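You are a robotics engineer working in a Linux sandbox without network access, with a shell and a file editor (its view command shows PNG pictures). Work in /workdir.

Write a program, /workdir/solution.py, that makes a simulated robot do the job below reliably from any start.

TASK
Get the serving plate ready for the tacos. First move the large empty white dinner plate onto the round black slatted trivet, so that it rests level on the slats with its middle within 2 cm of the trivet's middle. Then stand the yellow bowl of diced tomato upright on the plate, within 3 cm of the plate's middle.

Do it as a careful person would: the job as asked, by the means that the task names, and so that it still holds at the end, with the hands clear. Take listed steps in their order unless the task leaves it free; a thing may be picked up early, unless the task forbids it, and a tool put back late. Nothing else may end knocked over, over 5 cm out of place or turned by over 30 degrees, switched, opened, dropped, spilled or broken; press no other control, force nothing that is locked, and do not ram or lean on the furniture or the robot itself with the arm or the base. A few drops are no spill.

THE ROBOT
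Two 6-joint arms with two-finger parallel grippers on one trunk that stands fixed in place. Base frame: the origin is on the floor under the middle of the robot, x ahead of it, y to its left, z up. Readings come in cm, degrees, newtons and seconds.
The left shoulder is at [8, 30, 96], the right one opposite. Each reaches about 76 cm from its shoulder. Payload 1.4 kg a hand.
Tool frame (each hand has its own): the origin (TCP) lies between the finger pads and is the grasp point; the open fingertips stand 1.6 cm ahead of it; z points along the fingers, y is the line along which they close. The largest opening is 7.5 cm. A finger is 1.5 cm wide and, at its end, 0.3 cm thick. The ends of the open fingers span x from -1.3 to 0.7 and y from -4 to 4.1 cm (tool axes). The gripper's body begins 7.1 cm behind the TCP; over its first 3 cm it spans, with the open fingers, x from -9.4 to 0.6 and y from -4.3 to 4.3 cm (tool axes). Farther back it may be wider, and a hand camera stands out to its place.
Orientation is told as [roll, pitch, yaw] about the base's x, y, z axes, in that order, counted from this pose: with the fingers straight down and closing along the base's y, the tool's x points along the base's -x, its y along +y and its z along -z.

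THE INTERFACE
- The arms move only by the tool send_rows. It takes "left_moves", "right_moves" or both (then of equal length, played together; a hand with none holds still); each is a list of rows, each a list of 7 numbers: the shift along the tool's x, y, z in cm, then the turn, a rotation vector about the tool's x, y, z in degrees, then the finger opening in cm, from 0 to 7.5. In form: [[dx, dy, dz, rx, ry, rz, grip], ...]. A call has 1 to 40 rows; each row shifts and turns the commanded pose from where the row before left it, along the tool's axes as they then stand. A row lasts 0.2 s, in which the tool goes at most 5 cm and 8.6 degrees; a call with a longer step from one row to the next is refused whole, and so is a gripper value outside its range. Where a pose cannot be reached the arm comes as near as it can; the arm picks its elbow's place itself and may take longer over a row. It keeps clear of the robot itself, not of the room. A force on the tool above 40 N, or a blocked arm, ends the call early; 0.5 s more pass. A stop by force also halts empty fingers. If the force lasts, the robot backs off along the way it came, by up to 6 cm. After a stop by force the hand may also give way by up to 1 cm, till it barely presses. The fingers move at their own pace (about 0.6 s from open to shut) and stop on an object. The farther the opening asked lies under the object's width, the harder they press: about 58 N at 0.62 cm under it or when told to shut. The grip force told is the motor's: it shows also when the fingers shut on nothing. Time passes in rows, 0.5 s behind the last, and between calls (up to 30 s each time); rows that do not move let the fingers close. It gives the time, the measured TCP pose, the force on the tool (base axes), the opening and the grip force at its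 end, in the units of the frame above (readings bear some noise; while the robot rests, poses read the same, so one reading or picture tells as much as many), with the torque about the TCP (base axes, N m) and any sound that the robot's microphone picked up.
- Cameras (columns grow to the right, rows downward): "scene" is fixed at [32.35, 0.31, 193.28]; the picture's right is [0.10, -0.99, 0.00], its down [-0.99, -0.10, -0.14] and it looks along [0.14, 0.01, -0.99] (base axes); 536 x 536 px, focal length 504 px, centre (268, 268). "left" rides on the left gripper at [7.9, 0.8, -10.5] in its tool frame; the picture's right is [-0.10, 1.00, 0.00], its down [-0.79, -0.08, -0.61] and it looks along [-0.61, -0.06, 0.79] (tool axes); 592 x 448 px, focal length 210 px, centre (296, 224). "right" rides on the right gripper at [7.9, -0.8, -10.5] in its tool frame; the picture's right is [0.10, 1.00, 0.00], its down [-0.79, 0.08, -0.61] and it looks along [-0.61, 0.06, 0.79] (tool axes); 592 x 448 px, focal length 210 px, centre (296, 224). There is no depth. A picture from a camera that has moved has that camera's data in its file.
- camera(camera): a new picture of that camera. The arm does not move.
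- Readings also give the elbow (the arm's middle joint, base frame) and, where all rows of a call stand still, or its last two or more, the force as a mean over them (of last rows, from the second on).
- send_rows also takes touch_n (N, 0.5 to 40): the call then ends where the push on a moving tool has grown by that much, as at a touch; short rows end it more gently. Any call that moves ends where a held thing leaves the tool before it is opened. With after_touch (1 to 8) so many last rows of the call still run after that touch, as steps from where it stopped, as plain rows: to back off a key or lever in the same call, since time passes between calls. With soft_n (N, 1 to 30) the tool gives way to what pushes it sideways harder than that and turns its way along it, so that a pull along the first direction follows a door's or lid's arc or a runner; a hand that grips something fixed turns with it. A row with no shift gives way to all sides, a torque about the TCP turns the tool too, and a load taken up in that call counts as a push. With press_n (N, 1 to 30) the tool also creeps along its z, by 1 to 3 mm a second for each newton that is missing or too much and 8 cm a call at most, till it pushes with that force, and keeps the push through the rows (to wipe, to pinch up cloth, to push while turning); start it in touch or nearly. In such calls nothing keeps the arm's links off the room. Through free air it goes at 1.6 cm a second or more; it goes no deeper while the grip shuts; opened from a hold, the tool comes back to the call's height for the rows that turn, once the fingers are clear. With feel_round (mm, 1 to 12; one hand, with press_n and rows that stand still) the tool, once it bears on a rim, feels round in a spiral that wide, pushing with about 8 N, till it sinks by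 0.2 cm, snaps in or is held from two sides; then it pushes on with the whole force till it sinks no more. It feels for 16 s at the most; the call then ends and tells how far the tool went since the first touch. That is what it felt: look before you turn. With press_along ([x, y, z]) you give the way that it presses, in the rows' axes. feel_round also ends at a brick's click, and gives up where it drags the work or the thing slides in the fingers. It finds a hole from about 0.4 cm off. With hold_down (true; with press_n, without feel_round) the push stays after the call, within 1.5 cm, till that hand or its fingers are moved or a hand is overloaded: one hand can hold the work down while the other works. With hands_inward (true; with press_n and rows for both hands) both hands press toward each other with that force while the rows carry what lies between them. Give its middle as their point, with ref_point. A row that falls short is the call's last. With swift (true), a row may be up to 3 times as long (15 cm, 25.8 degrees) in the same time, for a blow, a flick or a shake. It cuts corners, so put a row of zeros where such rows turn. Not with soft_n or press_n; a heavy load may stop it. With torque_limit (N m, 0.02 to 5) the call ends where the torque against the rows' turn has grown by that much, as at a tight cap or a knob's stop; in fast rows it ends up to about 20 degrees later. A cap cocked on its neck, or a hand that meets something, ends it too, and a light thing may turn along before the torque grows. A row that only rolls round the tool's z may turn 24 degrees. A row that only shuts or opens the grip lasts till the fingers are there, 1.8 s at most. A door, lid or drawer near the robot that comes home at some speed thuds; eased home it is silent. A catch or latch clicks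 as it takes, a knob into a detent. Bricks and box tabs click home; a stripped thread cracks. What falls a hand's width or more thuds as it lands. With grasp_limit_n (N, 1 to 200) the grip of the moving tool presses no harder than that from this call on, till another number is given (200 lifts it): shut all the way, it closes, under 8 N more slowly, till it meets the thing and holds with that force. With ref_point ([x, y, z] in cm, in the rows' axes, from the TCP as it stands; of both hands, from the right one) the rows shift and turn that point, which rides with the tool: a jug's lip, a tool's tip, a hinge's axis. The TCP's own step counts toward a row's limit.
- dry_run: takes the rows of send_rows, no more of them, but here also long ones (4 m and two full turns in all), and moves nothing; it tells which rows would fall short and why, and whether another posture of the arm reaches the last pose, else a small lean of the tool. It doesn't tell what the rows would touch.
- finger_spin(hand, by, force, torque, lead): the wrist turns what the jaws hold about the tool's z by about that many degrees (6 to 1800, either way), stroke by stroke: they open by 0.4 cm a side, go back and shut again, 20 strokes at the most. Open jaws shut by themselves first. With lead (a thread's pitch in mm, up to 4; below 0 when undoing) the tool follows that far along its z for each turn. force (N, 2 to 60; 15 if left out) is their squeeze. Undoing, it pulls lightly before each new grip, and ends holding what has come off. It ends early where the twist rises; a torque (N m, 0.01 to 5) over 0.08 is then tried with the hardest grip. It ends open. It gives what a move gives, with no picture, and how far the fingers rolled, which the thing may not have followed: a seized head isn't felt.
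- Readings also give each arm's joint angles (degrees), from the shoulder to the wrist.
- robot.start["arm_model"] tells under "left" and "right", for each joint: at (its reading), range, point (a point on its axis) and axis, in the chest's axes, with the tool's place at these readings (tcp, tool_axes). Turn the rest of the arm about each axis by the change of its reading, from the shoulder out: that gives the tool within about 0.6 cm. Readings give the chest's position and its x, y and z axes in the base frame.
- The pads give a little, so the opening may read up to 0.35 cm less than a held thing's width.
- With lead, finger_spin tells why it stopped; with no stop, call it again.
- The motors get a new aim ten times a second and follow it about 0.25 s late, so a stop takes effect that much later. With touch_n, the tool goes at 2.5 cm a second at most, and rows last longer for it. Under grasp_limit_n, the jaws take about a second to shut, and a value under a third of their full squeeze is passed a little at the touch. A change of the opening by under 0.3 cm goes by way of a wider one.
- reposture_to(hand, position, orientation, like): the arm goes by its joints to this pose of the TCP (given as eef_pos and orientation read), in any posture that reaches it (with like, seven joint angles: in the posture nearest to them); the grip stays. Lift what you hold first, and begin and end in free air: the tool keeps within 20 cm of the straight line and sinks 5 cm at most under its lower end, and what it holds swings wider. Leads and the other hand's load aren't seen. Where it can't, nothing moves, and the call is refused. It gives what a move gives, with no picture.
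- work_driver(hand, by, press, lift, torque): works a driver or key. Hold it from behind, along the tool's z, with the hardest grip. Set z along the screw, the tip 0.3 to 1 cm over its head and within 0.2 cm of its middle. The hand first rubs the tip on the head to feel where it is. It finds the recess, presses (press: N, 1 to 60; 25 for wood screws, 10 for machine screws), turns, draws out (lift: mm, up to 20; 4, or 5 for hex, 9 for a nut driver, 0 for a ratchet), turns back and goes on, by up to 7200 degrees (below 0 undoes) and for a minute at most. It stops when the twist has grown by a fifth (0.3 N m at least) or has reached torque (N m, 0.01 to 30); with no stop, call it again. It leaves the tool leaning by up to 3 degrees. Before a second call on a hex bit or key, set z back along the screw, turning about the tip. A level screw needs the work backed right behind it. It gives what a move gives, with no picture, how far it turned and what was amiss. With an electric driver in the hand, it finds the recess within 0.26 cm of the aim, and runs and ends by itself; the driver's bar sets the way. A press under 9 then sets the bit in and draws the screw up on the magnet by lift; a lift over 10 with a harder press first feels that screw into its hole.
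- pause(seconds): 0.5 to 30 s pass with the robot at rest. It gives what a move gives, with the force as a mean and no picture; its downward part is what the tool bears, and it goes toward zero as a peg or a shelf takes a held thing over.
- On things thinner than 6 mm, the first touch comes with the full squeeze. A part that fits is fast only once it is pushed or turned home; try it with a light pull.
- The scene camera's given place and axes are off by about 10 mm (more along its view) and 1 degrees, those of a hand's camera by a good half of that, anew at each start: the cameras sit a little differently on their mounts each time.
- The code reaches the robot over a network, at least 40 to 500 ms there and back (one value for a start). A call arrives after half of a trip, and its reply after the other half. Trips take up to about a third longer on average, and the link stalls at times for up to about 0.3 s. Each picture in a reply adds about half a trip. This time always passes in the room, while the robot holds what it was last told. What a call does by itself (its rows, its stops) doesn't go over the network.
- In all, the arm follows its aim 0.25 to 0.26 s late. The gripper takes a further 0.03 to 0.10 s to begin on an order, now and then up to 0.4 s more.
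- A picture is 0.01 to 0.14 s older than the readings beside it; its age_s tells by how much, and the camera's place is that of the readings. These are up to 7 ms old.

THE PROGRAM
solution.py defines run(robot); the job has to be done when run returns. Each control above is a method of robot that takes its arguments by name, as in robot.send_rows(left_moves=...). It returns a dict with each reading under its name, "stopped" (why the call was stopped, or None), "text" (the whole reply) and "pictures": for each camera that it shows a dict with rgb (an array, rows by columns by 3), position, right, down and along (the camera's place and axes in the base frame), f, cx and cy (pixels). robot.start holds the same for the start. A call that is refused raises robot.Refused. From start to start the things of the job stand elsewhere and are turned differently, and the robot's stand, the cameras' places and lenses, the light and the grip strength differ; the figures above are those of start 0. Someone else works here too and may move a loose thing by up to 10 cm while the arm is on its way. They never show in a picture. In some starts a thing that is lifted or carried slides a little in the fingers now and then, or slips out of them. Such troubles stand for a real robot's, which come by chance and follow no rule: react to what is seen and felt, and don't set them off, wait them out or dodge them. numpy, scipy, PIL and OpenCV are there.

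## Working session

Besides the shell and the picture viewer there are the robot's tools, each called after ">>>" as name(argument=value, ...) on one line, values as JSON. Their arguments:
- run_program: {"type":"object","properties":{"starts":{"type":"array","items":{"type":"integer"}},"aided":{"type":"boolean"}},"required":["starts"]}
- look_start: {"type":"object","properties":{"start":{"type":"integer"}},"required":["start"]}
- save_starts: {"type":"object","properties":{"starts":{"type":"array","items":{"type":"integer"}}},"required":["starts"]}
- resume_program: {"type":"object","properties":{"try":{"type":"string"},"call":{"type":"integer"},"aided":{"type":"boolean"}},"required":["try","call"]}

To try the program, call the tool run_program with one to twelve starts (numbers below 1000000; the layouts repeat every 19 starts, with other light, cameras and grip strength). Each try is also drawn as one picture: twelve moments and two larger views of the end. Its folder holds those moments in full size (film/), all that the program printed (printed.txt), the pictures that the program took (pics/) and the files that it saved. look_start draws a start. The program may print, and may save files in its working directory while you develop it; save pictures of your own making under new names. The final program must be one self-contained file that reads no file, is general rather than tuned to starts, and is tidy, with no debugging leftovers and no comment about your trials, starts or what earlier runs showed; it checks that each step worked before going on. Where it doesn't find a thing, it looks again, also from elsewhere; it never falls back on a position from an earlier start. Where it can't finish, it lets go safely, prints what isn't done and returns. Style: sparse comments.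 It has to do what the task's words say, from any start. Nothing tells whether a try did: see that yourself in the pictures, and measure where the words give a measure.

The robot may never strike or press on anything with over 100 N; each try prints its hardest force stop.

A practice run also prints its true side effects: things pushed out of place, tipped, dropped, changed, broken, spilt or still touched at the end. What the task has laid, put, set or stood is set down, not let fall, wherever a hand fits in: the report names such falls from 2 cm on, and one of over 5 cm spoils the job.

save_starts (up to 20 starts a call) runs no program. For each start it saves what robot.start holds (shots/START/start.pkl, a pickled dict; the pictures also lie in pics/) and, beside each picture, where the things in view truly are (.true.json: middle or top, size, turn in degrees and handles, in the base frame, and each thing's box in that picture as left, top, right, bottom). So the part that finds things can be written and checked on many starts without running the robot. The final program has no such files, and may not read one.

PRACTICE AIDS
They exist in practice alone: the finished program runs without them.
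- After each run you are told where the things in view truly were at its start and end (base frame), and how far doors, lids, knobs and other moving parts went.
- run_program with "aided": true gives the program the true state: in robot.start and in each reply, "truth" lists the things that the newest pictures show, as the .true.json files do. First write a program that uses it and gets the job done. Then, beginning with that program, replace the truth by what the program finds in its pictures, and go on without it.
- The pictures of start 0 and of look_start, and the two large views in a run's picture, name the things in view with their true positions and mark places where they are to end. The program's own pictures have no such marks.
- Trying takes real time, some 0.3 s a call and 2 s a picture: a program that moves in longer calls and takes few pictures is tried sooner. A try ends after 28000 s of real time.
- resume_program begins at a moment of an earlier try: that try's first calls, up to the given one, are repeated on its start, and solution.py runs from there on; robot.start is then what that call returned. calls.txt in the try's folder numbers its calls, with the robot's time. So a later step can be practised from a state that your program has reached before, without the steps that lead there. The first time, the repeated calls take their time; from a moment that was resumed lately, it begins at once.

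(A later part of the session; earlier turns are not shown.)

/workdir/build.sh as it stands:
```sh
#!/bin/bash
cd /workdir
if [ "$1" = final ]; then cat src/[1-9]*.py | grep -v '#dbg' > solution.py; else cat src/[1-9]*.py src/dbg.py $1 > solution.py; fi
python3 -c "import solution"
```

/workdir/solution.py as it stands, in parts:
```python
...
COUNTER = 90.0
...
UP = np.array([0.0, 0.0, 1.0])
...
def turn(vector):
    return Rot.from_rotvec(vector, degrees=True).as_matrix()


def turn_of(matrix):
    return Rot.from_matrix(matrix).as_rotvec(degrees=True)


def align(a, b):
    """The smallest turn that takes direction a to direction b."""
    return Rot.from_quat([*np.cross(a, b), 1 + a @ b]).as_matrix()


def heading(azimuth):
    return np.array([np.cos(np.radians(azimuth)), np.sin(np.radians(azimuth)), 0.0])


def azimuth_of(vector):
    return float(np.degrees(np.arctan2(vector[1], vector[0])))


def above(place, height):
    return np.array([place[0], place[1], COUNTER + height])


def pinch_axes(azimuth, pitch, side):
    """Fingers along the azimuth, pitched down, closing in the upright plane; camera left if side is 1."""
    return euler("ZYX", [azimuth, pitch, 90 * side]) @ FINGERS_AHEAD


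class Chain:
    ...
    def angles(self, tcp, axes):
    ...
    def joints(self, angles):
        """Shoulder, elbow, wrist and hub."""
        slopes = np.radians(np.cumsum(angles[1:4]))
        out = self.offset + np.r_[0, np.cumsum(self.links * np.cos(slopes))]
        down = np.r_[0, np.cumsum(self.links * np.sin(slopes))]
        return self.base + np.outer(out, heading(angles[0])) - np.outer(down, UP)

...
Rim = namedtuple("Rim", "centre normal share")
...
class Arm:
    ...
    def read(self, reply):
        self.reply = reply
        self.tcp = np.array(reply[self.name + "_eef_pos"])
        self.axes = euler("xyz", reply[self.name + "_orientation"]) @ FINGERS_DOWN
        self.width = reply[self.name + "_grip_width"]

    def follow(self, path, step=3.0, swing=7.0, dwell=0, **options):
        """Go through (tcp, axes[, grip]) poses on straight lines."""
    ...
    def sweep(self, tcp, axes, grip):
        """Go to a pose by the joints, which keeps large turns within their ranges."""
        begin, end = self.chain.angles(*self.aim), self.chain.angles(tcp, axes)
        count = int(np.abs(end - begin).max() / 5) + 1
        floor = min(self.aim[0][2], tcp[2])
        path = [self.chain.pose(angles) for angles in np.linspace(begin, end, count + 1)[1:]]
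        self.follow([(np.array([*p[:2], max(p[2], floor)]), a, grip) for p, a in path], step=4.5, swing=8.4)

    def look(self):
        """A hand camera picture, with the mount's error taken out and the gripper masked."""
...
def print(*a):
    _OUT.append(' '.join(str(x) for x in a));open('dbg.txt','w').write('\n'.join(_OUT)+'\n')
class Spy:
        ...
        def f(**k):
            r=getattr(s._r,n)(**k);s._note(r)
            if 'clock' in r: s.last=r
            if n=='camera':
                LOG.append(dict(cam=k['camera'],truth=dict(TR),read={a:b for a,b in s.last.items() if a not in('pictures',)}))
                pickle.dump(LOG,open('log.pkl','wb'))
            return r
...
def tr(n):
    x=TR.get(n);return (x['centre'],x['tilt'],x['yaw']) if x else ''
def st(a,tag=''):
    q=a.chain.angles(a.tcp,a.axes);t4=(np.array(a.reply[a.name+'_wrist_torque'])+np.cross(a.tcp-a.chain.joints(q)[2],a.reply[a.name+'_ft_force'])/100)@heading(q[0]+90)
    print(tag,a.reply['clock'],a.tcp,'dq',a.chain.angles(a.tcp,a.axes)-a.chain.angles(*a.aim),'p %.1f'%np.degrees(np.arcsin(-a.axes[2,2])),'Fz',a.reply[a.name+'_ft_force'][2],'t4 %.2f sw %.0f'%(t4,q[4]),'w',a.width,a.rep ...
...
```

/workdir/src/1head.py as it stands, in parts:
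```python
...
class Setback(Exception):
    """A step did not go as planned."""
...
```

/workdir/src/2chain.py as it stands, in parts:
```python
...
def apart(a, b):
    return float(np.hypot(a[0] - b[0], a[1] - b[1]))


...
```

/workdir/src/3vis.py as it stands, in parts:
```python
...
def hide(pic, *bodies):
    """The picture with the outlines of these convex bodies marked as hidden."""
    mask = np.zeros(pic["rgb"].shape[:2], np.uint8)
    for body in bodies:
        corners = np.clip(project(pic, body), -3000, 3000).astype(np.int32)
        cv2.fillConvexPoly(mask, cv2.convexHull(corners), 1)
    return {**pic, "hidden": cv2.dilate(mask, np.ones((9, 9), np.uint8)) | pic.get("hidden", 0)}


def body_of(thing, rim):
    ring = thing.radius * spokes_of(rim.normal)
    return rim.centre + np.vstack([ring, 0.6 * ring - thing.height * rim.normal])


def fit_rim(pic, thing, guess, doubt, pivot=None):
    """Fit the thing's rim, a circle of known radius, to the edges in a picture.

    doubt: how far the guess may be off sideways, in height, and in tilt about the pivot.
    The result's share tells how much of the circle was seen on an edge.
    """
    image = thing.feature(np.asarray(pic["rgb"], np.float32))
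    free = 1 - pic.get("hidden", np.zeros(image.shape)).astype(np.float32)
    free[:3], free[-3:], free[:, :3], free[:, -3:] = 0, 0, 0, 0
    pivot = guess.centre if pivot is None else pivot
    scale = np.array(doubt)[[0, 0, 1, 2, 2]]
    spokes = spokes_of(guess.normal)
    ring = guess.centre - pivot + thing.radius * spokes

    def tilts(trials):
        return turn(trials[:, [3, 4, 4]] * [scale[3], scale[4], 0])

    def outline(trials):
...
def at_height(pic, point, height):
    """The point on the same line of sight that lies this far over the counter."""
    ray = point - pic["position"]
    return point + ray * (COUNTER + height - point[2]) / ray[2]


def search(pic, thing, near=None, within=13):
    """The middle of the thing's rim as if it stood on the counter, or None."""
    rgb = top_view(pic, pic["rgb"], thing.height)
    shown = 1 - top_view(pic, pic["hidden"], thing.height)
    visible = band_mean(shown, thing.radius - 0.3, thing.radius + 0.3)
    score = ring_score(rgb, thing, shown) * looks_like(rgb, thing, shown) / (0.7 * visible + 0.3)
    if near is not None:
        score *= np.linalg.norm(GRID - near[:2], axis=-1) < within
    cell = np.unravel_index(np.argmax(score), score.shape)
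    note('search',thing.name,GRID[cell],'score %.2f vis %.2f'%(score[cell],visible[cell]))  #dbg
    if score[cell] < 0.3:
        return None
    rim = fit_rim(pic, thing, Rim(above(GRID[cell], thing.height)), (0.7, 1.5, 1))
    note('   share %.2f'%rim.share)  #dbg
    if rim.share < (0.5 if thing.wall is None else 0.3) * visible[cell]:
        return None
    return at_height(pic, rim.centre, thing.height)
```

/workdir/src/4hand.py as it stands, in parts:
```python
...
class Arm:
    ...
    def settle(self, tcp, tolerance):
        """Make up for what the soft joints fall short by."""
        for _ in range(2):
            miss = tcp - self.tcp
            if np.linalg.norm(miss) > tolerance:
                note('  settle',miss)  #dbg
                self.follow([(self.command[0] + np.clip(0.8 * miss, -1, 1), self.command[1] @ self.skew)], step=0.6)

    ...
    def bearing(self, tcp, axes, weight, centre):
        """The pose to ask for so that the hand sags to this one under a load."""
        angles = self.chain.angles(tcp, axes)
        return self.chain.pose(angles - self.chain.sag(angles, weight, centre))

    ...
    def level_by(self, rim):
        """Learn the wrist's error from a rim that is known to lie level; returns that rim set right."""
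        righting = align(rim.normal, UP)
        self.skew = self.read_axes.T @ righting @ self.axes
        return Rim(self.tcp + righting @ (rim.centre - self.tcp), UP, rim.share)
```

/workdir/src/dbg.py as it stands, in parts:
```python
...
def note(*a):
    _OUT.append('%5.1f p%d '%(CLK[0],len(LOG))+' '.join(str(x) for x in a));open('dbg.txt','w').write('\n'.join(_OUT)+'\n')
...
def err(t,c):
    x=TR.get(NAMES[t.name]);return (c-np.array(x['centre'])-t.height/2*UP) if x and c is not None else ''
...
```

```bash
cd /workdir && python3 - <<'EOF'
s=open('src/3vis.py').read()
s=s.replace('''    mask = np.zeros(pic["rgb"].shape[:2], np.uint8)
''','''    mask = np.ones(pic["rgb"].shape[:2], np.uint8)
    mask[1:-1, 1:-1] = 0
''').replace("with the outlines of these convex bodies marked","with its border and these convex bodies marked")
s=s.replace('''    free = 1 - pic.get("hidden", np.zeros(image.shape)).astype(np.float32)
    free[:3], free[-3:], free[:, :3], free[:, -3:] = 0, 0, 0, 0
''','''    free = 1 - pic["hidden"].astype(np.float32)
''')
open('src/3vis.py','w').write(s)
EOF
cat > src/5grasp.py <<'EOF'
# ---------------------------------------------------------------- taking things by the rim

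# way: steps to the grasp, as (distance from the rim's middle, height over the rim, added pitch).
# landing: steps between borne and standing, as (added height, added pitch, share of the weight borne).
# held: the rim's middle ahead of and over the TCP when it hangs level, at the first of the pitches.
Pinch = namedtuple("Pinch", "weight opening swings pitches way landing held")
PINCH = {
    PLATE: Pinch(6.2, 3.5, (22, 27, 17, 32, 11), (8.5,),
                 [(17, 8.6, 23.5), (16, 5.1, 17.5), (15.7, 1.0, 15.5), (10.4, 0.5, 13.5), (10.6, 0.1, 10.5)],
                 [(0.75, 2.5, 0.8), (0.55, 9.5, 0)], (11.1, 0.45)),
    BOWL: Pinch(2.5, 3.2, (0, 15, -15, 30, -30, 50, -50), (72, 66, 60, 54, 46),
                [(9, 10, 0), (7.3, 6, 0), (6.6, 3.4, 0), (5.4, -0.45, 0), (5.4, -0.45, 0)],
                [(0.1, 0, 0.9), (-0.4, 0, 0)], (5.4, 0.45)),
}
HAND_POINTS = np.array([[x, sign * y, z] for sign in (-1, 1) for xs, y, zs in (
    ((-9.4, -4.4, 0.7), 4.3, (-7, -11)), ((6, 10.5), 2.8, (-9, -13)), ((-4, 0), 3, (-2,)), ((0,), 2, (1.6,)))
    for x in xs for z in zs])
MOST_SAG = 6.3

Stance = namedtuple("Stance", "cost azimuth pitch")


def pose_at(arm, rim, stance, step):
    distance, height, pitch = step
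    lie = align(UP, rim.normal)
    return (rim.centre + lie @ (height * UP - distance * heading(stance.azimuth)),
            lie @ pinch_axes(stance.azimuth, stance.pitch + pitch, arm.side))


def best_stance(arm, thing, rim, others):
    """How to hold the thing at this place: within the joints' ranges, with little sag, clear of the others."""
    pinch, chain, best = PINCH[thing], arm.chain, Stance(np.inf, 0, 0)
    for pitch in pinch.pitches:
        for swing in pinch.swings:
            cost = 0.02 * abs(swing - pinch.swings[0]) + 0.06 * (pinch.pitches[0] - pitch)
            if cost >= best.cost:
                continue
            stance = Stance(0, azimuth_of(rim.centre - chain.base) + arm.side * swing, pitch)
            steps = [*pinch.way[:-1], (pinch.held[0], 3, 0)]
            poses = [pose_at(arm, rim, stance, step) for step in steps]
            tcp, axes = poses[-1]
            asked = arm.bearing(tcp, axes, pinch.weight, axes.T @ (rim.centre + 3 * UP - tcp))
            margin = min(chain.margin(chain.angles(*pose)) for pose in [*poses, asked])
            cost += 0.5 * max(0, 8 - margin) + 3 * max(0, np.linalg.norm(asked[0] - tcp) - MOST_SAG)
            points = poses[-2][0] + HAND_POINTS @ poses[-2][1].T
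            for other, top in others.items():
                gap = min(max(apart(point, top) - other.radius, point[2] - top[2]) for point in points)
                cost += 3 * max(0, 0.7 - gap)
            best = min(best, stance._replace(cost=cost))
    return best


class Load:
    """A thing in the fingers. Its place is told by its foot, the middle of its underside."""

    def __init__(self, arm, thing, stance):
        self.arm, self.thing, self.pinch, self.stance = arm, thing, PINCH[thing], stance
        level = pinch_axes(0, self.pinch.pitches[0], arm.side)
        self.centre, self.normal = level.T @ [self.pinch.held[0], 0, self.pinch.held[1]], level.T @ UP
        self.foot = arm.tcp - self.pose(np.zeros(3), stance, 0, 0)[0]
        self.trim = np.zeros(3)

    @property
    def rim(self):
        return Rim(self.arm.tcp + self.arm.axes @ self.centre, self.arm.axes @ self.normal)

    def pose(self, foot, stance, added_pitch=0.0, borne=1.0):
        axes = pinch_axes(stance.azimuth, self.pinch.pitches[0], self.arm.side)
        across = heading(stance.azimuth + 90)
        axes = turn((stance.pitch - self.pinch.pitches[0]) * across) @ align(axes @ self.normal, UP) @ axes
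        tcp = foot - axes @ (self.centre - self.thing.height * self.normal)
        return self.arm.bearing(tcp, turn(added_pitch * across) @ axes, borne * self.pinch.weight, self.centre)

    def inspect(self):
        """See how the thing sits in the fingers; returns the picture with the thing hidden."""
        arm, pic = self.arm, self.arm.look()
        rim = fit_rim(pic, self.thing, self.rim, (1.2, 0.4, 4), arm.tcp)
        st(arm,'inspect','share %.2f'%rim.share,'moved',rim.centre-self.rim.centre,'n',np.degrees(rim.normal[:2]),'miss',self.foot+self.thing.height*rim.normal-rim.centre,'err',err(self.thing,rim.centre),tr(self.thing))  #dbg
        if arm.width < 0.05 or rim.share < 0.2:
            raise Setback(f"the {self.thing.name} does not sit firmly in the fingers")
        self.centre, self.normal = arm.axes.T @ (rim.centre - arm.tcp), arm.axes.T @ rim.normal
        return hide(pic, body_of(self.thing, rim))

    def lift(self, ground, height):
        rise, pitch, borne = self.pinch.landing[0]
        self.foot[2] = ground + height
        first = self.pose(self.foot + (rise - height) * UP, self.stance, pitch, borne)
        self.arm.follow([first, self.pose(self.foot, self.stance)], step=0.8, swing=2.5)

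    def move(self, foot, stance=None):
        stance = stance or self.stance
        parts = np.linspace(0, 1, int(apart(foot, self.foot) / 6) + 2)[1:]
        path = [self.pose(self.foot + part * (foot - self.foot),
                          Stance(*(np.multiply(self.stance, 1 - part) + np.multiply(stance, part)))) for part in parts]
        step = 1.6 if apart(foot, self.foot) > 4 else 0.8
        self.foot, self.stance = foot, stance
        self.arm.follow(path, step=step, swing=2.5)

    def set_down(self, ground):
        """Lower it till it stands, open the fingers and draw them out."""
        arm, pinch = self.arm, self.pinch
        foot = np.array([*self.foot[:2], ground])
        path = [self.pose(foot + rise * UP, self.stance, pitch, borne) for rise, pitch, borne in pinch.landing]
        arm.follow(path, step=0.6, swing=2)
        st(arm,'landed');arm.look();note(tr(self.thing))  #dbg
        tcp, axes = path[-1]
        ahead, across = heading(self.stance.azimuth), heading(self.stance.azimuth + 90)
        out = [(tcp - distance * ahead + height * UP, turn(pitch * across) @ axes)
               for distance, height, pitch in np.subtract(pinch.way[-2::-1], pinch.way[-1])]
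        arm.follow([(tcp, axes, 0.5), (tcp, axes, 1.0), (tcp, axes, 1.6), (*out[0], pinch.opening)], swing=1.2, dwell=1)
        arm.follow(out[1:3], step=1.2)
        return foot


EOF
cat > src/6job.py <<'EOF'
# ---------------------------------------------------------------- the job

class Job:
    """at: the middle of each thing's rim, as the scene camera places it."""

    def __init__(self, robot):
        self.robot = robot
        self.arms = [Arm(robot, "right"), Arm(robot, "left")]
        self.at = {}

    def others(self, thing):
        return {other: top for other, top in self.at.items() if other is not thing}

    def park(self, arm):
        if arm.tcp[2] < COUNTER + 11:
            arm.follow([(above(arm.tcp, 13), arm.axes)])
        arm.sweep(above((26, 35 * arm.side), 14), pinch_axes(10 * arm.side, 60, arm.side), 3.5)

    def overview(self):
        return hide(self.robot.camera(camera="scene")["pictures"]["scene"])

    def survey(self):
        pic = self.overview()
        bowl = search(pic, BOWL)
        plate = search(pic, PLATE)
        trivet = search(hide(pic, body_of(PLATE, Rim(plate))), TRIVET, self.at.get(TRIVET))
        if trivet is not None:
            self.at[TRIVET] = trivet
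        level = TRIVET.height if apart(plate, self.at[TRIVET]) < 8 else 0
        self.at[PLATE] = at_height(pic, plate, level + PLATE.height)
        level = level + PLATE_FLOOR if apart(bowl, plate) < 12 else 0
        self.at[BOWL] = at_height(pic, bowl, level + BOWL.height)
        note('survey',*[(tr(t),err(t,c)) for t,c in self.at.items()])  #dbg

    def pick(self, arm, thing):
        pinch, rim = PINCH[thing], Rim(self.at[thing])
        stance = best_stance(arm, thing, rim, self.others(thing))
        arm.sweep(*pose_at(arm, rim, stance, pinch.way[0]), pinch.opening)
        for i, doubt in enumerate([(5, 1, 4), (3, 0.7, 2), (2, 0.5, 1), (1, 0.5, 1)]):
            seen = fit_rim(arm.look(), thing, rim, doubt, arm.tcp)
            rim = arm.level_by(seen)
            st(arm,'view%d'%i,'share %.2f'%seen.share,'skew',turn_of(arm.skew),'err',err(thing,rim.centre),tr(thing))  #dbg
            if i == 0:
                stance = best_stance(arm, thing, rim, self.others(thing))
                note(stance)  #dbg
            tcp, axes = pose_at(arm, rim, stance, pinch.way[i + 1])
            if i < 3:
                arm.follow([(tcp, axes)], step=1 if i == 2 else 2)
            if i in (1, 2):
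                arm.settle(tcp, 0.5)
        arm.follow([(tcp, axes, 1), (tcp, axes, 0)], step=0.2, dwell=3)
        st(arm,'shut')  #dbg
        return Load(arm, thing, stance), rim

    def test(self):
        for arm in self.arms:
            self.park(arm)
        self.survey()
        R, L = self.arms
        load, rim = self.pick(R, PLATE)
        offset = rim.centre - self.at[PLATE]
        ground = COUNTER + offset[2]
        load.lift(ground, 3.6)
        load.inspect()
        way = (self.at[PLATE] - self.at[TRIVET]) * [1, 1, 0]
        way /= np.linalg.norm(way)
        for d in (19, 11, 0, 0):
            foot = above(self.at[TRIVET], 3.6) + offset + d * way
            stance = best_stance(R, PLATE, Rim(foot), {})
            note(stance)
            load.move(foot, stance)
            load.inspect()
            pic = self.overview()
            seen = fit_rim(pic, PLATE, Rim(load.rim.centre - offset, load.rim.normal), (2, 1.5, 1))
            centre = at_height(pic, seen.centre, load.rim.centre[2] - ground)
            offset = load.rim.centre - centre
            trivet = search(hide(pic, body_of(PLATE, seen)), TRIVET, self.at[TRIVET])
            note('scene plate %.2f'%seen.share,'offset',offset,err(PLATE,centre),'trivet',err(TRIVET,trivet),tr(TRIVET))
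            if trivet is not None and d > 15:
                self.at[TRIVET] = trivet
        foot = load.set_down(ground + 1.5)
        seen = fit_rim(R.look(), PLATE, Rim(foot + PLATE.height * UP), (2, .7, 3), R.tcp)
        st(R,'after','share %.2f'%seen.share,seen.centre-foot,np.degrees(seen.normal[:2]),tr(PLATE),tr(TRIVET))
        self.park(R)
        self.survey()
        load, rim = self.pick(L, BOWL)
        offset = rim.centre - self.at[BOWL]
        ground = COUNTER + offset[2]
        load.lift(ground, 2)
        load.inspect()
        load.move(above(load.foot, 5.6 + offset[2]))
        load.inspect()
        foot = above(self.at[PLATE], 5.6) + offset
        stance = best_stance(L, BOWL, Rim(foot + 2 * UP), {})
        note(stance)
        load.move(foot, stance)
        plate = Rim(self.at[PLATE] + offset)
        for h in (1.5, 1):
            pic = load.inspect()
            seen = fit_rim(pic, PLATE, plate, (2, .7, 3), L.tcp)
            plate = L.level_by(seen)
            note('plate share %.2f'%seen.share,plate.centre-self.at[PLATE]-offset,np.degrees(seen.normal[:2]),err(PLATE,plate.centre),err(BOWL,load.rim.centre))
            load.move(plate.centre + (PLATE_FLOOR - PLATE.height + h) * UP)
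        load.set_down(plate.centre[2] + PLATE_FLOOR - PLATE.height)
        L.look()
        self.park(L)
        self.survey()


def run(robot):
    robot = Spy(robot)  #dbg
    try:
        Job(robot).test()
    except Exception:
        note(traceback.format_exc())


EOF
./build.sh && python3 - <<'EOF'
from solution import *
import time
class Rb: start=pickle.load(open('shots/0/start.pkl','rb'))
J=Job(Rb)
for a in J.arms:
    q=a.chain.angles(above((26,35*a.side),14),pinch_axes(10*a.side,60,a.side));print(q,a.chain.margin(q),a.chain.joints(q).round(0).tolist())
print(a.chain.range)
import json
for s in range(19):
    T={x['name']:np.array(x['centre'][:2]) for x in json.load(open(f'shots/{s}/pics/000_scene.true.json'))['things']}
    t=time.time();o=''
    for a in J.arms:
        for th,n,h in((PLATE,'dinner plate',2.4),(PLATE,'trivet',3.9),(BOWL,'tomato bowl',5),(BOWL,'trivet',7.3)):
            c=above(T[n],h);S=best_stance(a,th,Rim(c),{});o+=' %5.1f(%3.0f %2.0f)'%(S.cost,a.side*(S.azimuth-azimuth_of(c-a.chain.base)),S.pitch)
        o+=' | '
    print(s,o,round(time.time()-t,2))
EOF
```

```text
[   3.53 -129.48  109.85   80.33   -6.72  -78.22] 21.4354741876094 [[8.0, -30.0, 96.0], [-9.0, -31.0, 116.0], [15.0, -29.0, 125.0], [19.0, -29.0, 118.0]]
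[  -3.6  -129.5   109.88   80.31    6.75   78.17] 21.43967159456919 [[8.0, 30.0, 96.0], [-9.0, 31.0, 116.0], [15.0, 29.0, 125.0], [19.0, 29.0, 118.0]]
[[-120.    120.  ]
 [-177.99   28.01]
 [ -11.76  161.24]
 [ -74.25  101.75]
 [ -88.     88.  ]
 [-118.    118.  ]]
0    0.0( 22  8)   0.0( 22  8)  10.1(-15 46)   0.4( -0 66) |    0.2( 32  8)   0.0( 22  8)   0.4(  0 66)   0.0(  0 72) |  0.06
1    0.0( 22  8)   0.0( 22  8)   8.6( -0 54)   0.7(-15 66) |    3.0( 27  8)   0.0( 22  8)   0.0(  0 72)   0.0(  0 72) |  0.06
2    0.0( 22  8)   0.0( 22  8)   1.0(-15 60)   0.0( -0 72) |    9.3( 17  8)   0.0( 22  8)   0.0(  0 72)   0.4(  0 66) |  0.04
3    0.0( 22  8)   0.0( 22  8)   8.6( -0 54)   0.7( -0 60) |    4.6( 27  8)   0.0( 22  8)   0.0(  0 72)   0.4(  0 66) |  0.07
4    0.0( 22  8)   0.0( 22  8)   5.9(-15 46)   0.0( -0 72) |    3.6( 27  8)   0.0( 22  8)   0.0(  0 72)   0.0(  0 72) |  0.05
5    0.0( 22  8)   0.0( 22  8)   8.5(-15 60)   0.7( -0 60) |    3.5( 27  8)   0.0( 22  8)   0.0(  0 72)   0.4(  0 66) |  0.07
6    0.0( 22  8)   0.0( 22  8)   8.7( -0 54)   0.0( -0 72) |   13.1( 32  8)   0.0( 22  8)   0.0(  0 72)   0.7(  0 60) |  0.06
7    0.0( 22  8)   0.0( 22  8)   6.0(-15 46)   0.4( -0 66) |    0.2( 32  8)   0.0( 22  8)   0.0(  0 72)   0.4(  0 66) |  0.06
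8    0.0( 22  8)   0.0( 22  8)  21.0(-15 46)   0.7( -0 60) |    0.2( 32  8)   0.0( 22  8)   0.7(-15 66)   0.4(  0 66) |  0.08
9    0.0( 22  8)   0.0( 22  8)   8.6( -0 54)   0.4( -0 66) |    0.0( 22  8)   0.0( 22  8)   0.0(  0 72)   0.0(  0 72) |  0.05
10    0.0( 22  8)   0.0( 22  8)   9.1( -0 46)   0.7( -0 60) |    0.1( 27  8)   0.0( 22  8)   0.0(  0 72)   0.0(  0 72) |  0.06
11    0.0( 22  8)   0.0( 22  8)  24.0(-15 46)   0.0( -0 72) |    6.2( 22  8)   0.0( 22  8)   0.4(  0 66)   0.4(  0 66) |  0.06
12    0.0( 22  8)   0.0( 22  8)   8.9(-15 54)   0.4( -0 66) |   12.5( 11  8)   0.0( 22  8)   0.0(  0 72)   0.0(  0 72) |  0.05
13    0.0( 22  8)   0.0( 22  8)   1.6( -0 46)   0.0( -0 72) |   12.2( 32  8)   0.0( 22  8)   0.0(  0 72)   0.4(  0 66) |  0.04
14    0.0( 22  8)   0.0( 22  8)   9.1( -0 46)   0.4( -0 66) |    0.2( 32  8)   0.0( 22  8)   0.0(  0 72)   0.0(  0 72) |  0.05
15    0.0( 22  8)   3.1( 27  8)  26.3(-15 46)   8.6( -0 54) |    0.1( 27  8)   0.0( 22  8)   0.0(  0 72)   0.4(  0 66) |  0.09
16    0.0( 22  8)   0.0( 22  8)   3.4(-15 46)   0.1( -0 72) |    0.1( 27  8)   0.0( 22  8)   0.0(  0 72)   0.0(  0 72) |  0.05
17    0.0( 22  8)   0.1( 27  8)  12.3(-15 46)   1.6( -0 46) |    0.0( 22  8)   0.0( 22  8)   0.0(  0 72)   0.0(  0 72) |  0.07
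18    0.0( 22  8)   0.0( 22  8)   8.2( -0 60)   0.4( -0 66) |    5.1( 27  8)   0.0( 22  8)   0.0(  0 72)   0.4(  0 66) |  0.06
```

>>> run_program(starts=[0,2,4,6,8,16], aided=true)

```text
start 0: the program ran to its end; ended at 91 s after 53 calls; force stops 0; side effects: tomato bowl is still touched; picture: runs/012_start0/film.png
truly, at the start (base frame, cm): dinner plate middle [52.1, -25.7, 91.2], turned 10.0 degrees; trivet middle [49.3, 6.3, 90.8], turned -169.0 degrees; tomato bowl middle [64.2, 26.3, 92.6], turned 43.0 degrees; packet drawer middle [59.6, -33.9, 74.2], slid to 0.0 (shut 0.0, open 34.0); utensil drawer middle [59.6, 50.6, 74.2], slid to 0.0 (shut 0.0, open 34.0); linen drawer middle [59.6, 8.4, 74.2], slid to 0.0 (shut 0.0, open 34.0)
truly, at the end (base frame, cm): dinner plate middle [46.0, 2.2, 92.9], turned 40.0 degrees; trivet middle [50.1, 8.1, 90.8], turned -178.0 degrees; tomato bowl middle [58.4, 15.3, 97.0], turned 19.0 degrees; linen drawer middle [59.6, 8.4, 74.2], slid to 0.0 (shut 0.0, open 34.0); lid release button middle [83.5, 13.0, 102.8], slid to -0.0 (shut 0.0, open 0.4); potato wedge bag middle [85.8, 32.1, 92.0]; cook button middle [86.0, -2.1, 96.3], slid to -0.0 (shut 0.0, open 0.2); inner pot middle [92.5, 6.8, 99.8], turned -124.0 degrees; small bowl middle [72.0, 54.5, 92.0], turned -90.0 degrees; rice cooker middle [93.0, 6.4, 98.2], turned -124.0 degrees; packet drawer middle [59.6, -33.9, 74.2], slid to 0.0 (shut 0.0, open 34.0)
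truly, parts that move: packet drawer slides from 0 (shut) to 340 (open) mm: 0 at the start, 0 to 0 on the way, 0 at the end; utensil drawer slides from 0 (shut) to 340 (open) mm: 0 at the start, 0 to 0 on the way, 0 at the end; linen drawer slides from 0 (shut) to 340 (open) mm: 0 at the start, 0 to 0 on the way, 0 at the end; lid release button slides from 0 (shut) to 4 (open) mm: -0 at the start, -0 to -0 on the way, -0 at the end; cook button slides from 0 (shut) to 2 (open) mm: -0 at the start, -0 to -0 on the way, -0 at the end

start 2: the program ran to its end; ended at 88 s after 63 calls; force stops 0; side effects: tomato bowl was let fall 3 cm into its place; picture: runs/012_start2/film.png
truly, at the start (base frame, cm): dinner plate middle [52.3, -35.3, 91.2], turned 73.0 degrees; trivet middle [47.5, -2.0, 90.8], turned 124.0 degrees; tomato bowl middle [46.1, 18.7, 92.6], turned 140.0 degrees; packet drawer middle [59.6, -38.9, 74.2], slid to 0.0 (shut 0.0, open 34.0); utensil drawer middle [59.6, 45.6, 74.2], slid to 0.0 (shut 0.0, open 34.0); linen drawer middle [59.6, 3.4, 74.2], slid to 0.0 (shut 0.0, open 34.0)
truly, at the end (base frame, cm): dinner plate middle [55.6, -5.8, 92.3], turned 117.0 degrees; trivet middle [47.9, 2.8, 90.8], turned 136.0 degrees; tomato bowl middle [54.9, -4.6, 94.4], turned 118.0 degrees; packet drawer middle [59.6, -38.9, 74.2], slid to 0.0 (shut 0.0, open 34.0)
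truly, parts that move: packet drawer slides from 0 (shut) to 340 (open) mm: 0 at the start, 0 to 0 on the way, 0 at the end; utensil drawer slides from 0 (shut) to 340 (open) mm: 0 at the start, 0 to 0 on the way, 0 at the end; linen drawer slides from 0 (shut) to 340 (open) mm: 0 at the start, 0 to 0 on the way, 0 at the end; lid release button slides from 0 (shut) to 4 (open) mm: -0 at the start, -0 to -0 on the way, -0 at the end

start 4: the program ran to its end; ended at 88 s after 60 calls; force stops 0; side effects: trivet was pushed out of place; picture: runs/012_start4/film.png
truly, at the start (base frame, cm): dinner plate middle [47.0, -34.1, 91.2], turned -84.0 degrees; trivet middle [43.2, -1.5, 90.8], turned 132.0 degrees; tomato bowl middle [50.8, 26.3, 92.6], turned -102.0 degrees; utensil drawer middle [54.6, 45.6, 74.2], slid to 0.0 (shut 0.0, open 34.0); black air fryer plug middle [64.0, -58.8, 106.2], turned -180.0 degrees; packet drawer middle [54.6, -38.9, 74.2], slid to 0.0 (shut 0.0, open 34.0)
truly, at the end (base frame, cm): dinner plate middle [46.5, -6.4, 92.1], turned -62.0 degrees; trivet middle [42.7, 6.3, 90.8], turned 126.0 degrees; tomato bowl middle [46.3, -7.2, 94.0], turned -143.0 degrees; packet drawer middle [54.6, -38.9, 74.2], slid to 0.0 (shut 0.0, open 34.0); black air fryer plug middle [64.0, -58.8, 106.2], turned -180.0 degrees
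truly, parts that move: utensil drawer slides from 0 (shut) to 340 (open) mm: 0 at the start, 0 to 0 on the way, 0 at the end; packet drawer slides from 0 (shut) to 340 (open) mm: 0 at the start, 0 to 0 on the way, 0 at the end; linen drawer slides from 0 (shut) to 340 (open) mm: 0 at the start, 0 to 0 on the way, 0 at the end; cook button slides from 0 (shut) to 2 (open) mm: -0 at the start, -0 to -0 on the way, -0 at the end; lid release button slides from 0 (shut) to 4 (open) mm: -0 at the start, -0 to -0 on the way, -0 at the end

start 6: the program ran to its end; ended at 33 s after 18 calls; force stops 1, the hardest at 40 N; side effects: dinner plate is still touched; picture: runs/012_start6/film.png
truly, at the start (base frame, cm): dinner plate middle [47.0, -41.4, 91.2], turned -173.0 degrees; trivet middle [50.5, -11.3, 90.8], turned 60.0 degrees; tomato bowl middle [55.0, 29.2, 92.6], turned 37.0 degrees; utensil drawer middle [54.6, 40.6, 74.2], slid to 0.0 (shut 0.0, open 34.0); packet drawer middle [54.6, -43.9, 74.2], slid to 0.0 (shut 0.0, open 34.0); small bowl middle [67.0, 44.5, 92.0], turned -90.0 degrees; linen drawer middle [54.6, -1.6, 74.2], slid to 0.0 (shut 0.0, open 34.0)
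truly, at the end (base frame, cm): dinner plate middle [48.2, -32.6, 91.2], turned -162.0 degrees; trivet middle [51.4, -10.7, 90.8], turned 65.0 degrees; tomato bowl middle [55.0, 29.2, 92.6], turned 37.0 degrees; packet drawer middle [54.6, -43.9, 74.2], slid to 0.0 (shut 0.0, open 34.0); linen drawer middle [54.6, -1.6, 74.2], slid to 0.0 (shut 0.0, open 34.0); cooking spoon middle [75.5, -36.5, 91.5], turned 68.0 degrees; utensil drawer middle [54.6, 40.6, 74.2], slid to 0.0 (shut 0.0, open 34.0); small bowl middle [67.0, 44.5, 92.0], turned -90.0 degrees
truly, parts that move: utensil drawer slides from 0 (shut) to 340 (open) mm: 0 at the start, 0 to 0 on the way, 0 at the end; packet drawer slides from 0 (shut) to 340 (open) mm: 0 at the start, 0 to 0 on the way, 0 at the end; linen drawer slides from 0 (shut) to 340 (open) mm: 0 at the start, 0 to 0 on the way, 0 at the end

start 8: the program ran to its end; ended at 71 s after 53 calls; force stops 0; side effects: dinner plate is still touched; picture: runs/012_start8/film.png
truly, at the start (base frame, cm): dinner plate middle [55.0, -23.0, 91.2], turned -90.0 degrees; trivet middle [54.3, 4.1, 90.8], turned 130.0 degrees; tomato bowl middle [66.0, 30.2, 92.6], turned 100.0 degrees; packet drawer middle [59.6, -28.9, 74.2], slid to 0.0 (shut 0.0, open 34.0); linen drawer middle [59.6, 13.4, 74.2], slid to 0.0 (shut 0.0, open 34.0); utensil drawer middle [59.6, 55.6, 74.2], slid to 0.0 (shut 0.0, open 34.0)
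truly, at the end (base frame, cm): dinner plate middle [40.6, 24.0, 91.3], turned -65.0 degrees; trivet middle [54.7, 8.7, 90.8], turned 105.0 degrees; tomato bowl middle [66.0, 30.2, 92.6], turned 100.0 degrees; linen drawer middle [59.6, 13.4, 74.2], slid to 0.0 (shut 0.0, open 34.0)
truly, parts that move: packet drawer slides from 0 (shut) to 340 (open) mm: 0 at the start, 0 to 0 on the way, 0 at the end; linen drawer slides from 0 (shut) to 340 (open) mm: 0 at the start, 0 to 0 on the way, 0 at the end; utensil drawer slides from 0 (shut) to 340 (open) mm: 0 at the start, 0 to 0 on the way, 0 at the end

start 16: the program ran to its end; ended at 93 s after 62 calls; force stops 0; side effects: none; picture: runs/012_start16/film.png
truly, at the start (base frame, cm): dinner plate middle [49.1, -20.3, 91.2], turned -90.0 degrees; trivet middle [41.0, 6.6, 90.8], turned -89.0 degrees; tomato bowl middle [44.9, 29.5, 92.6], turned -159.0 degrees; packet drawer middle [54.6, -33.9, 74.2], slid to 0.0 (shut 0.0, open 34.0); utensil drawer middle [54.6, 50.6, 74.2], slid to 0.0 (shut 0.0, open 34.0); linen drawer middle [54.6, 8.4, 74.2], slid to 0.0 (shut 0.0, open 34.0); small bowl middle [67.0, 54.5, 92.0], turned -90.0 degrees
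truly, at the end (base frame, cm): dinner plate middle [38.7, 0.6, 92.2], turned -54.0 degrees; tomato bowl middle [38.1, 0.5, 94.1], turned 163.0 degrees; packet drawer middle [54.6, -33.9, 74.2], slid to 0.0 (shut 0.0, open 34.0)
truly, parts that move: packet drawer slides from 0 (shut) to 340 (open) mm: 0 at the start, 0 to 0 on the way, 0 at the end; utensil drawer slides from 0 (shut) to 340 (open) mm: 0 at the start, 0 to 0 on the way, 0 at the end; linen drawer slides from 0 (shut) to 340 (open) mm: 0 at the start, 0 to 0 on the way, 0 at the end; lid release button slides from 0 (shut) to 4 (open) mm: -0 at the start, -0 to -0 on the way, -0 at the end
```

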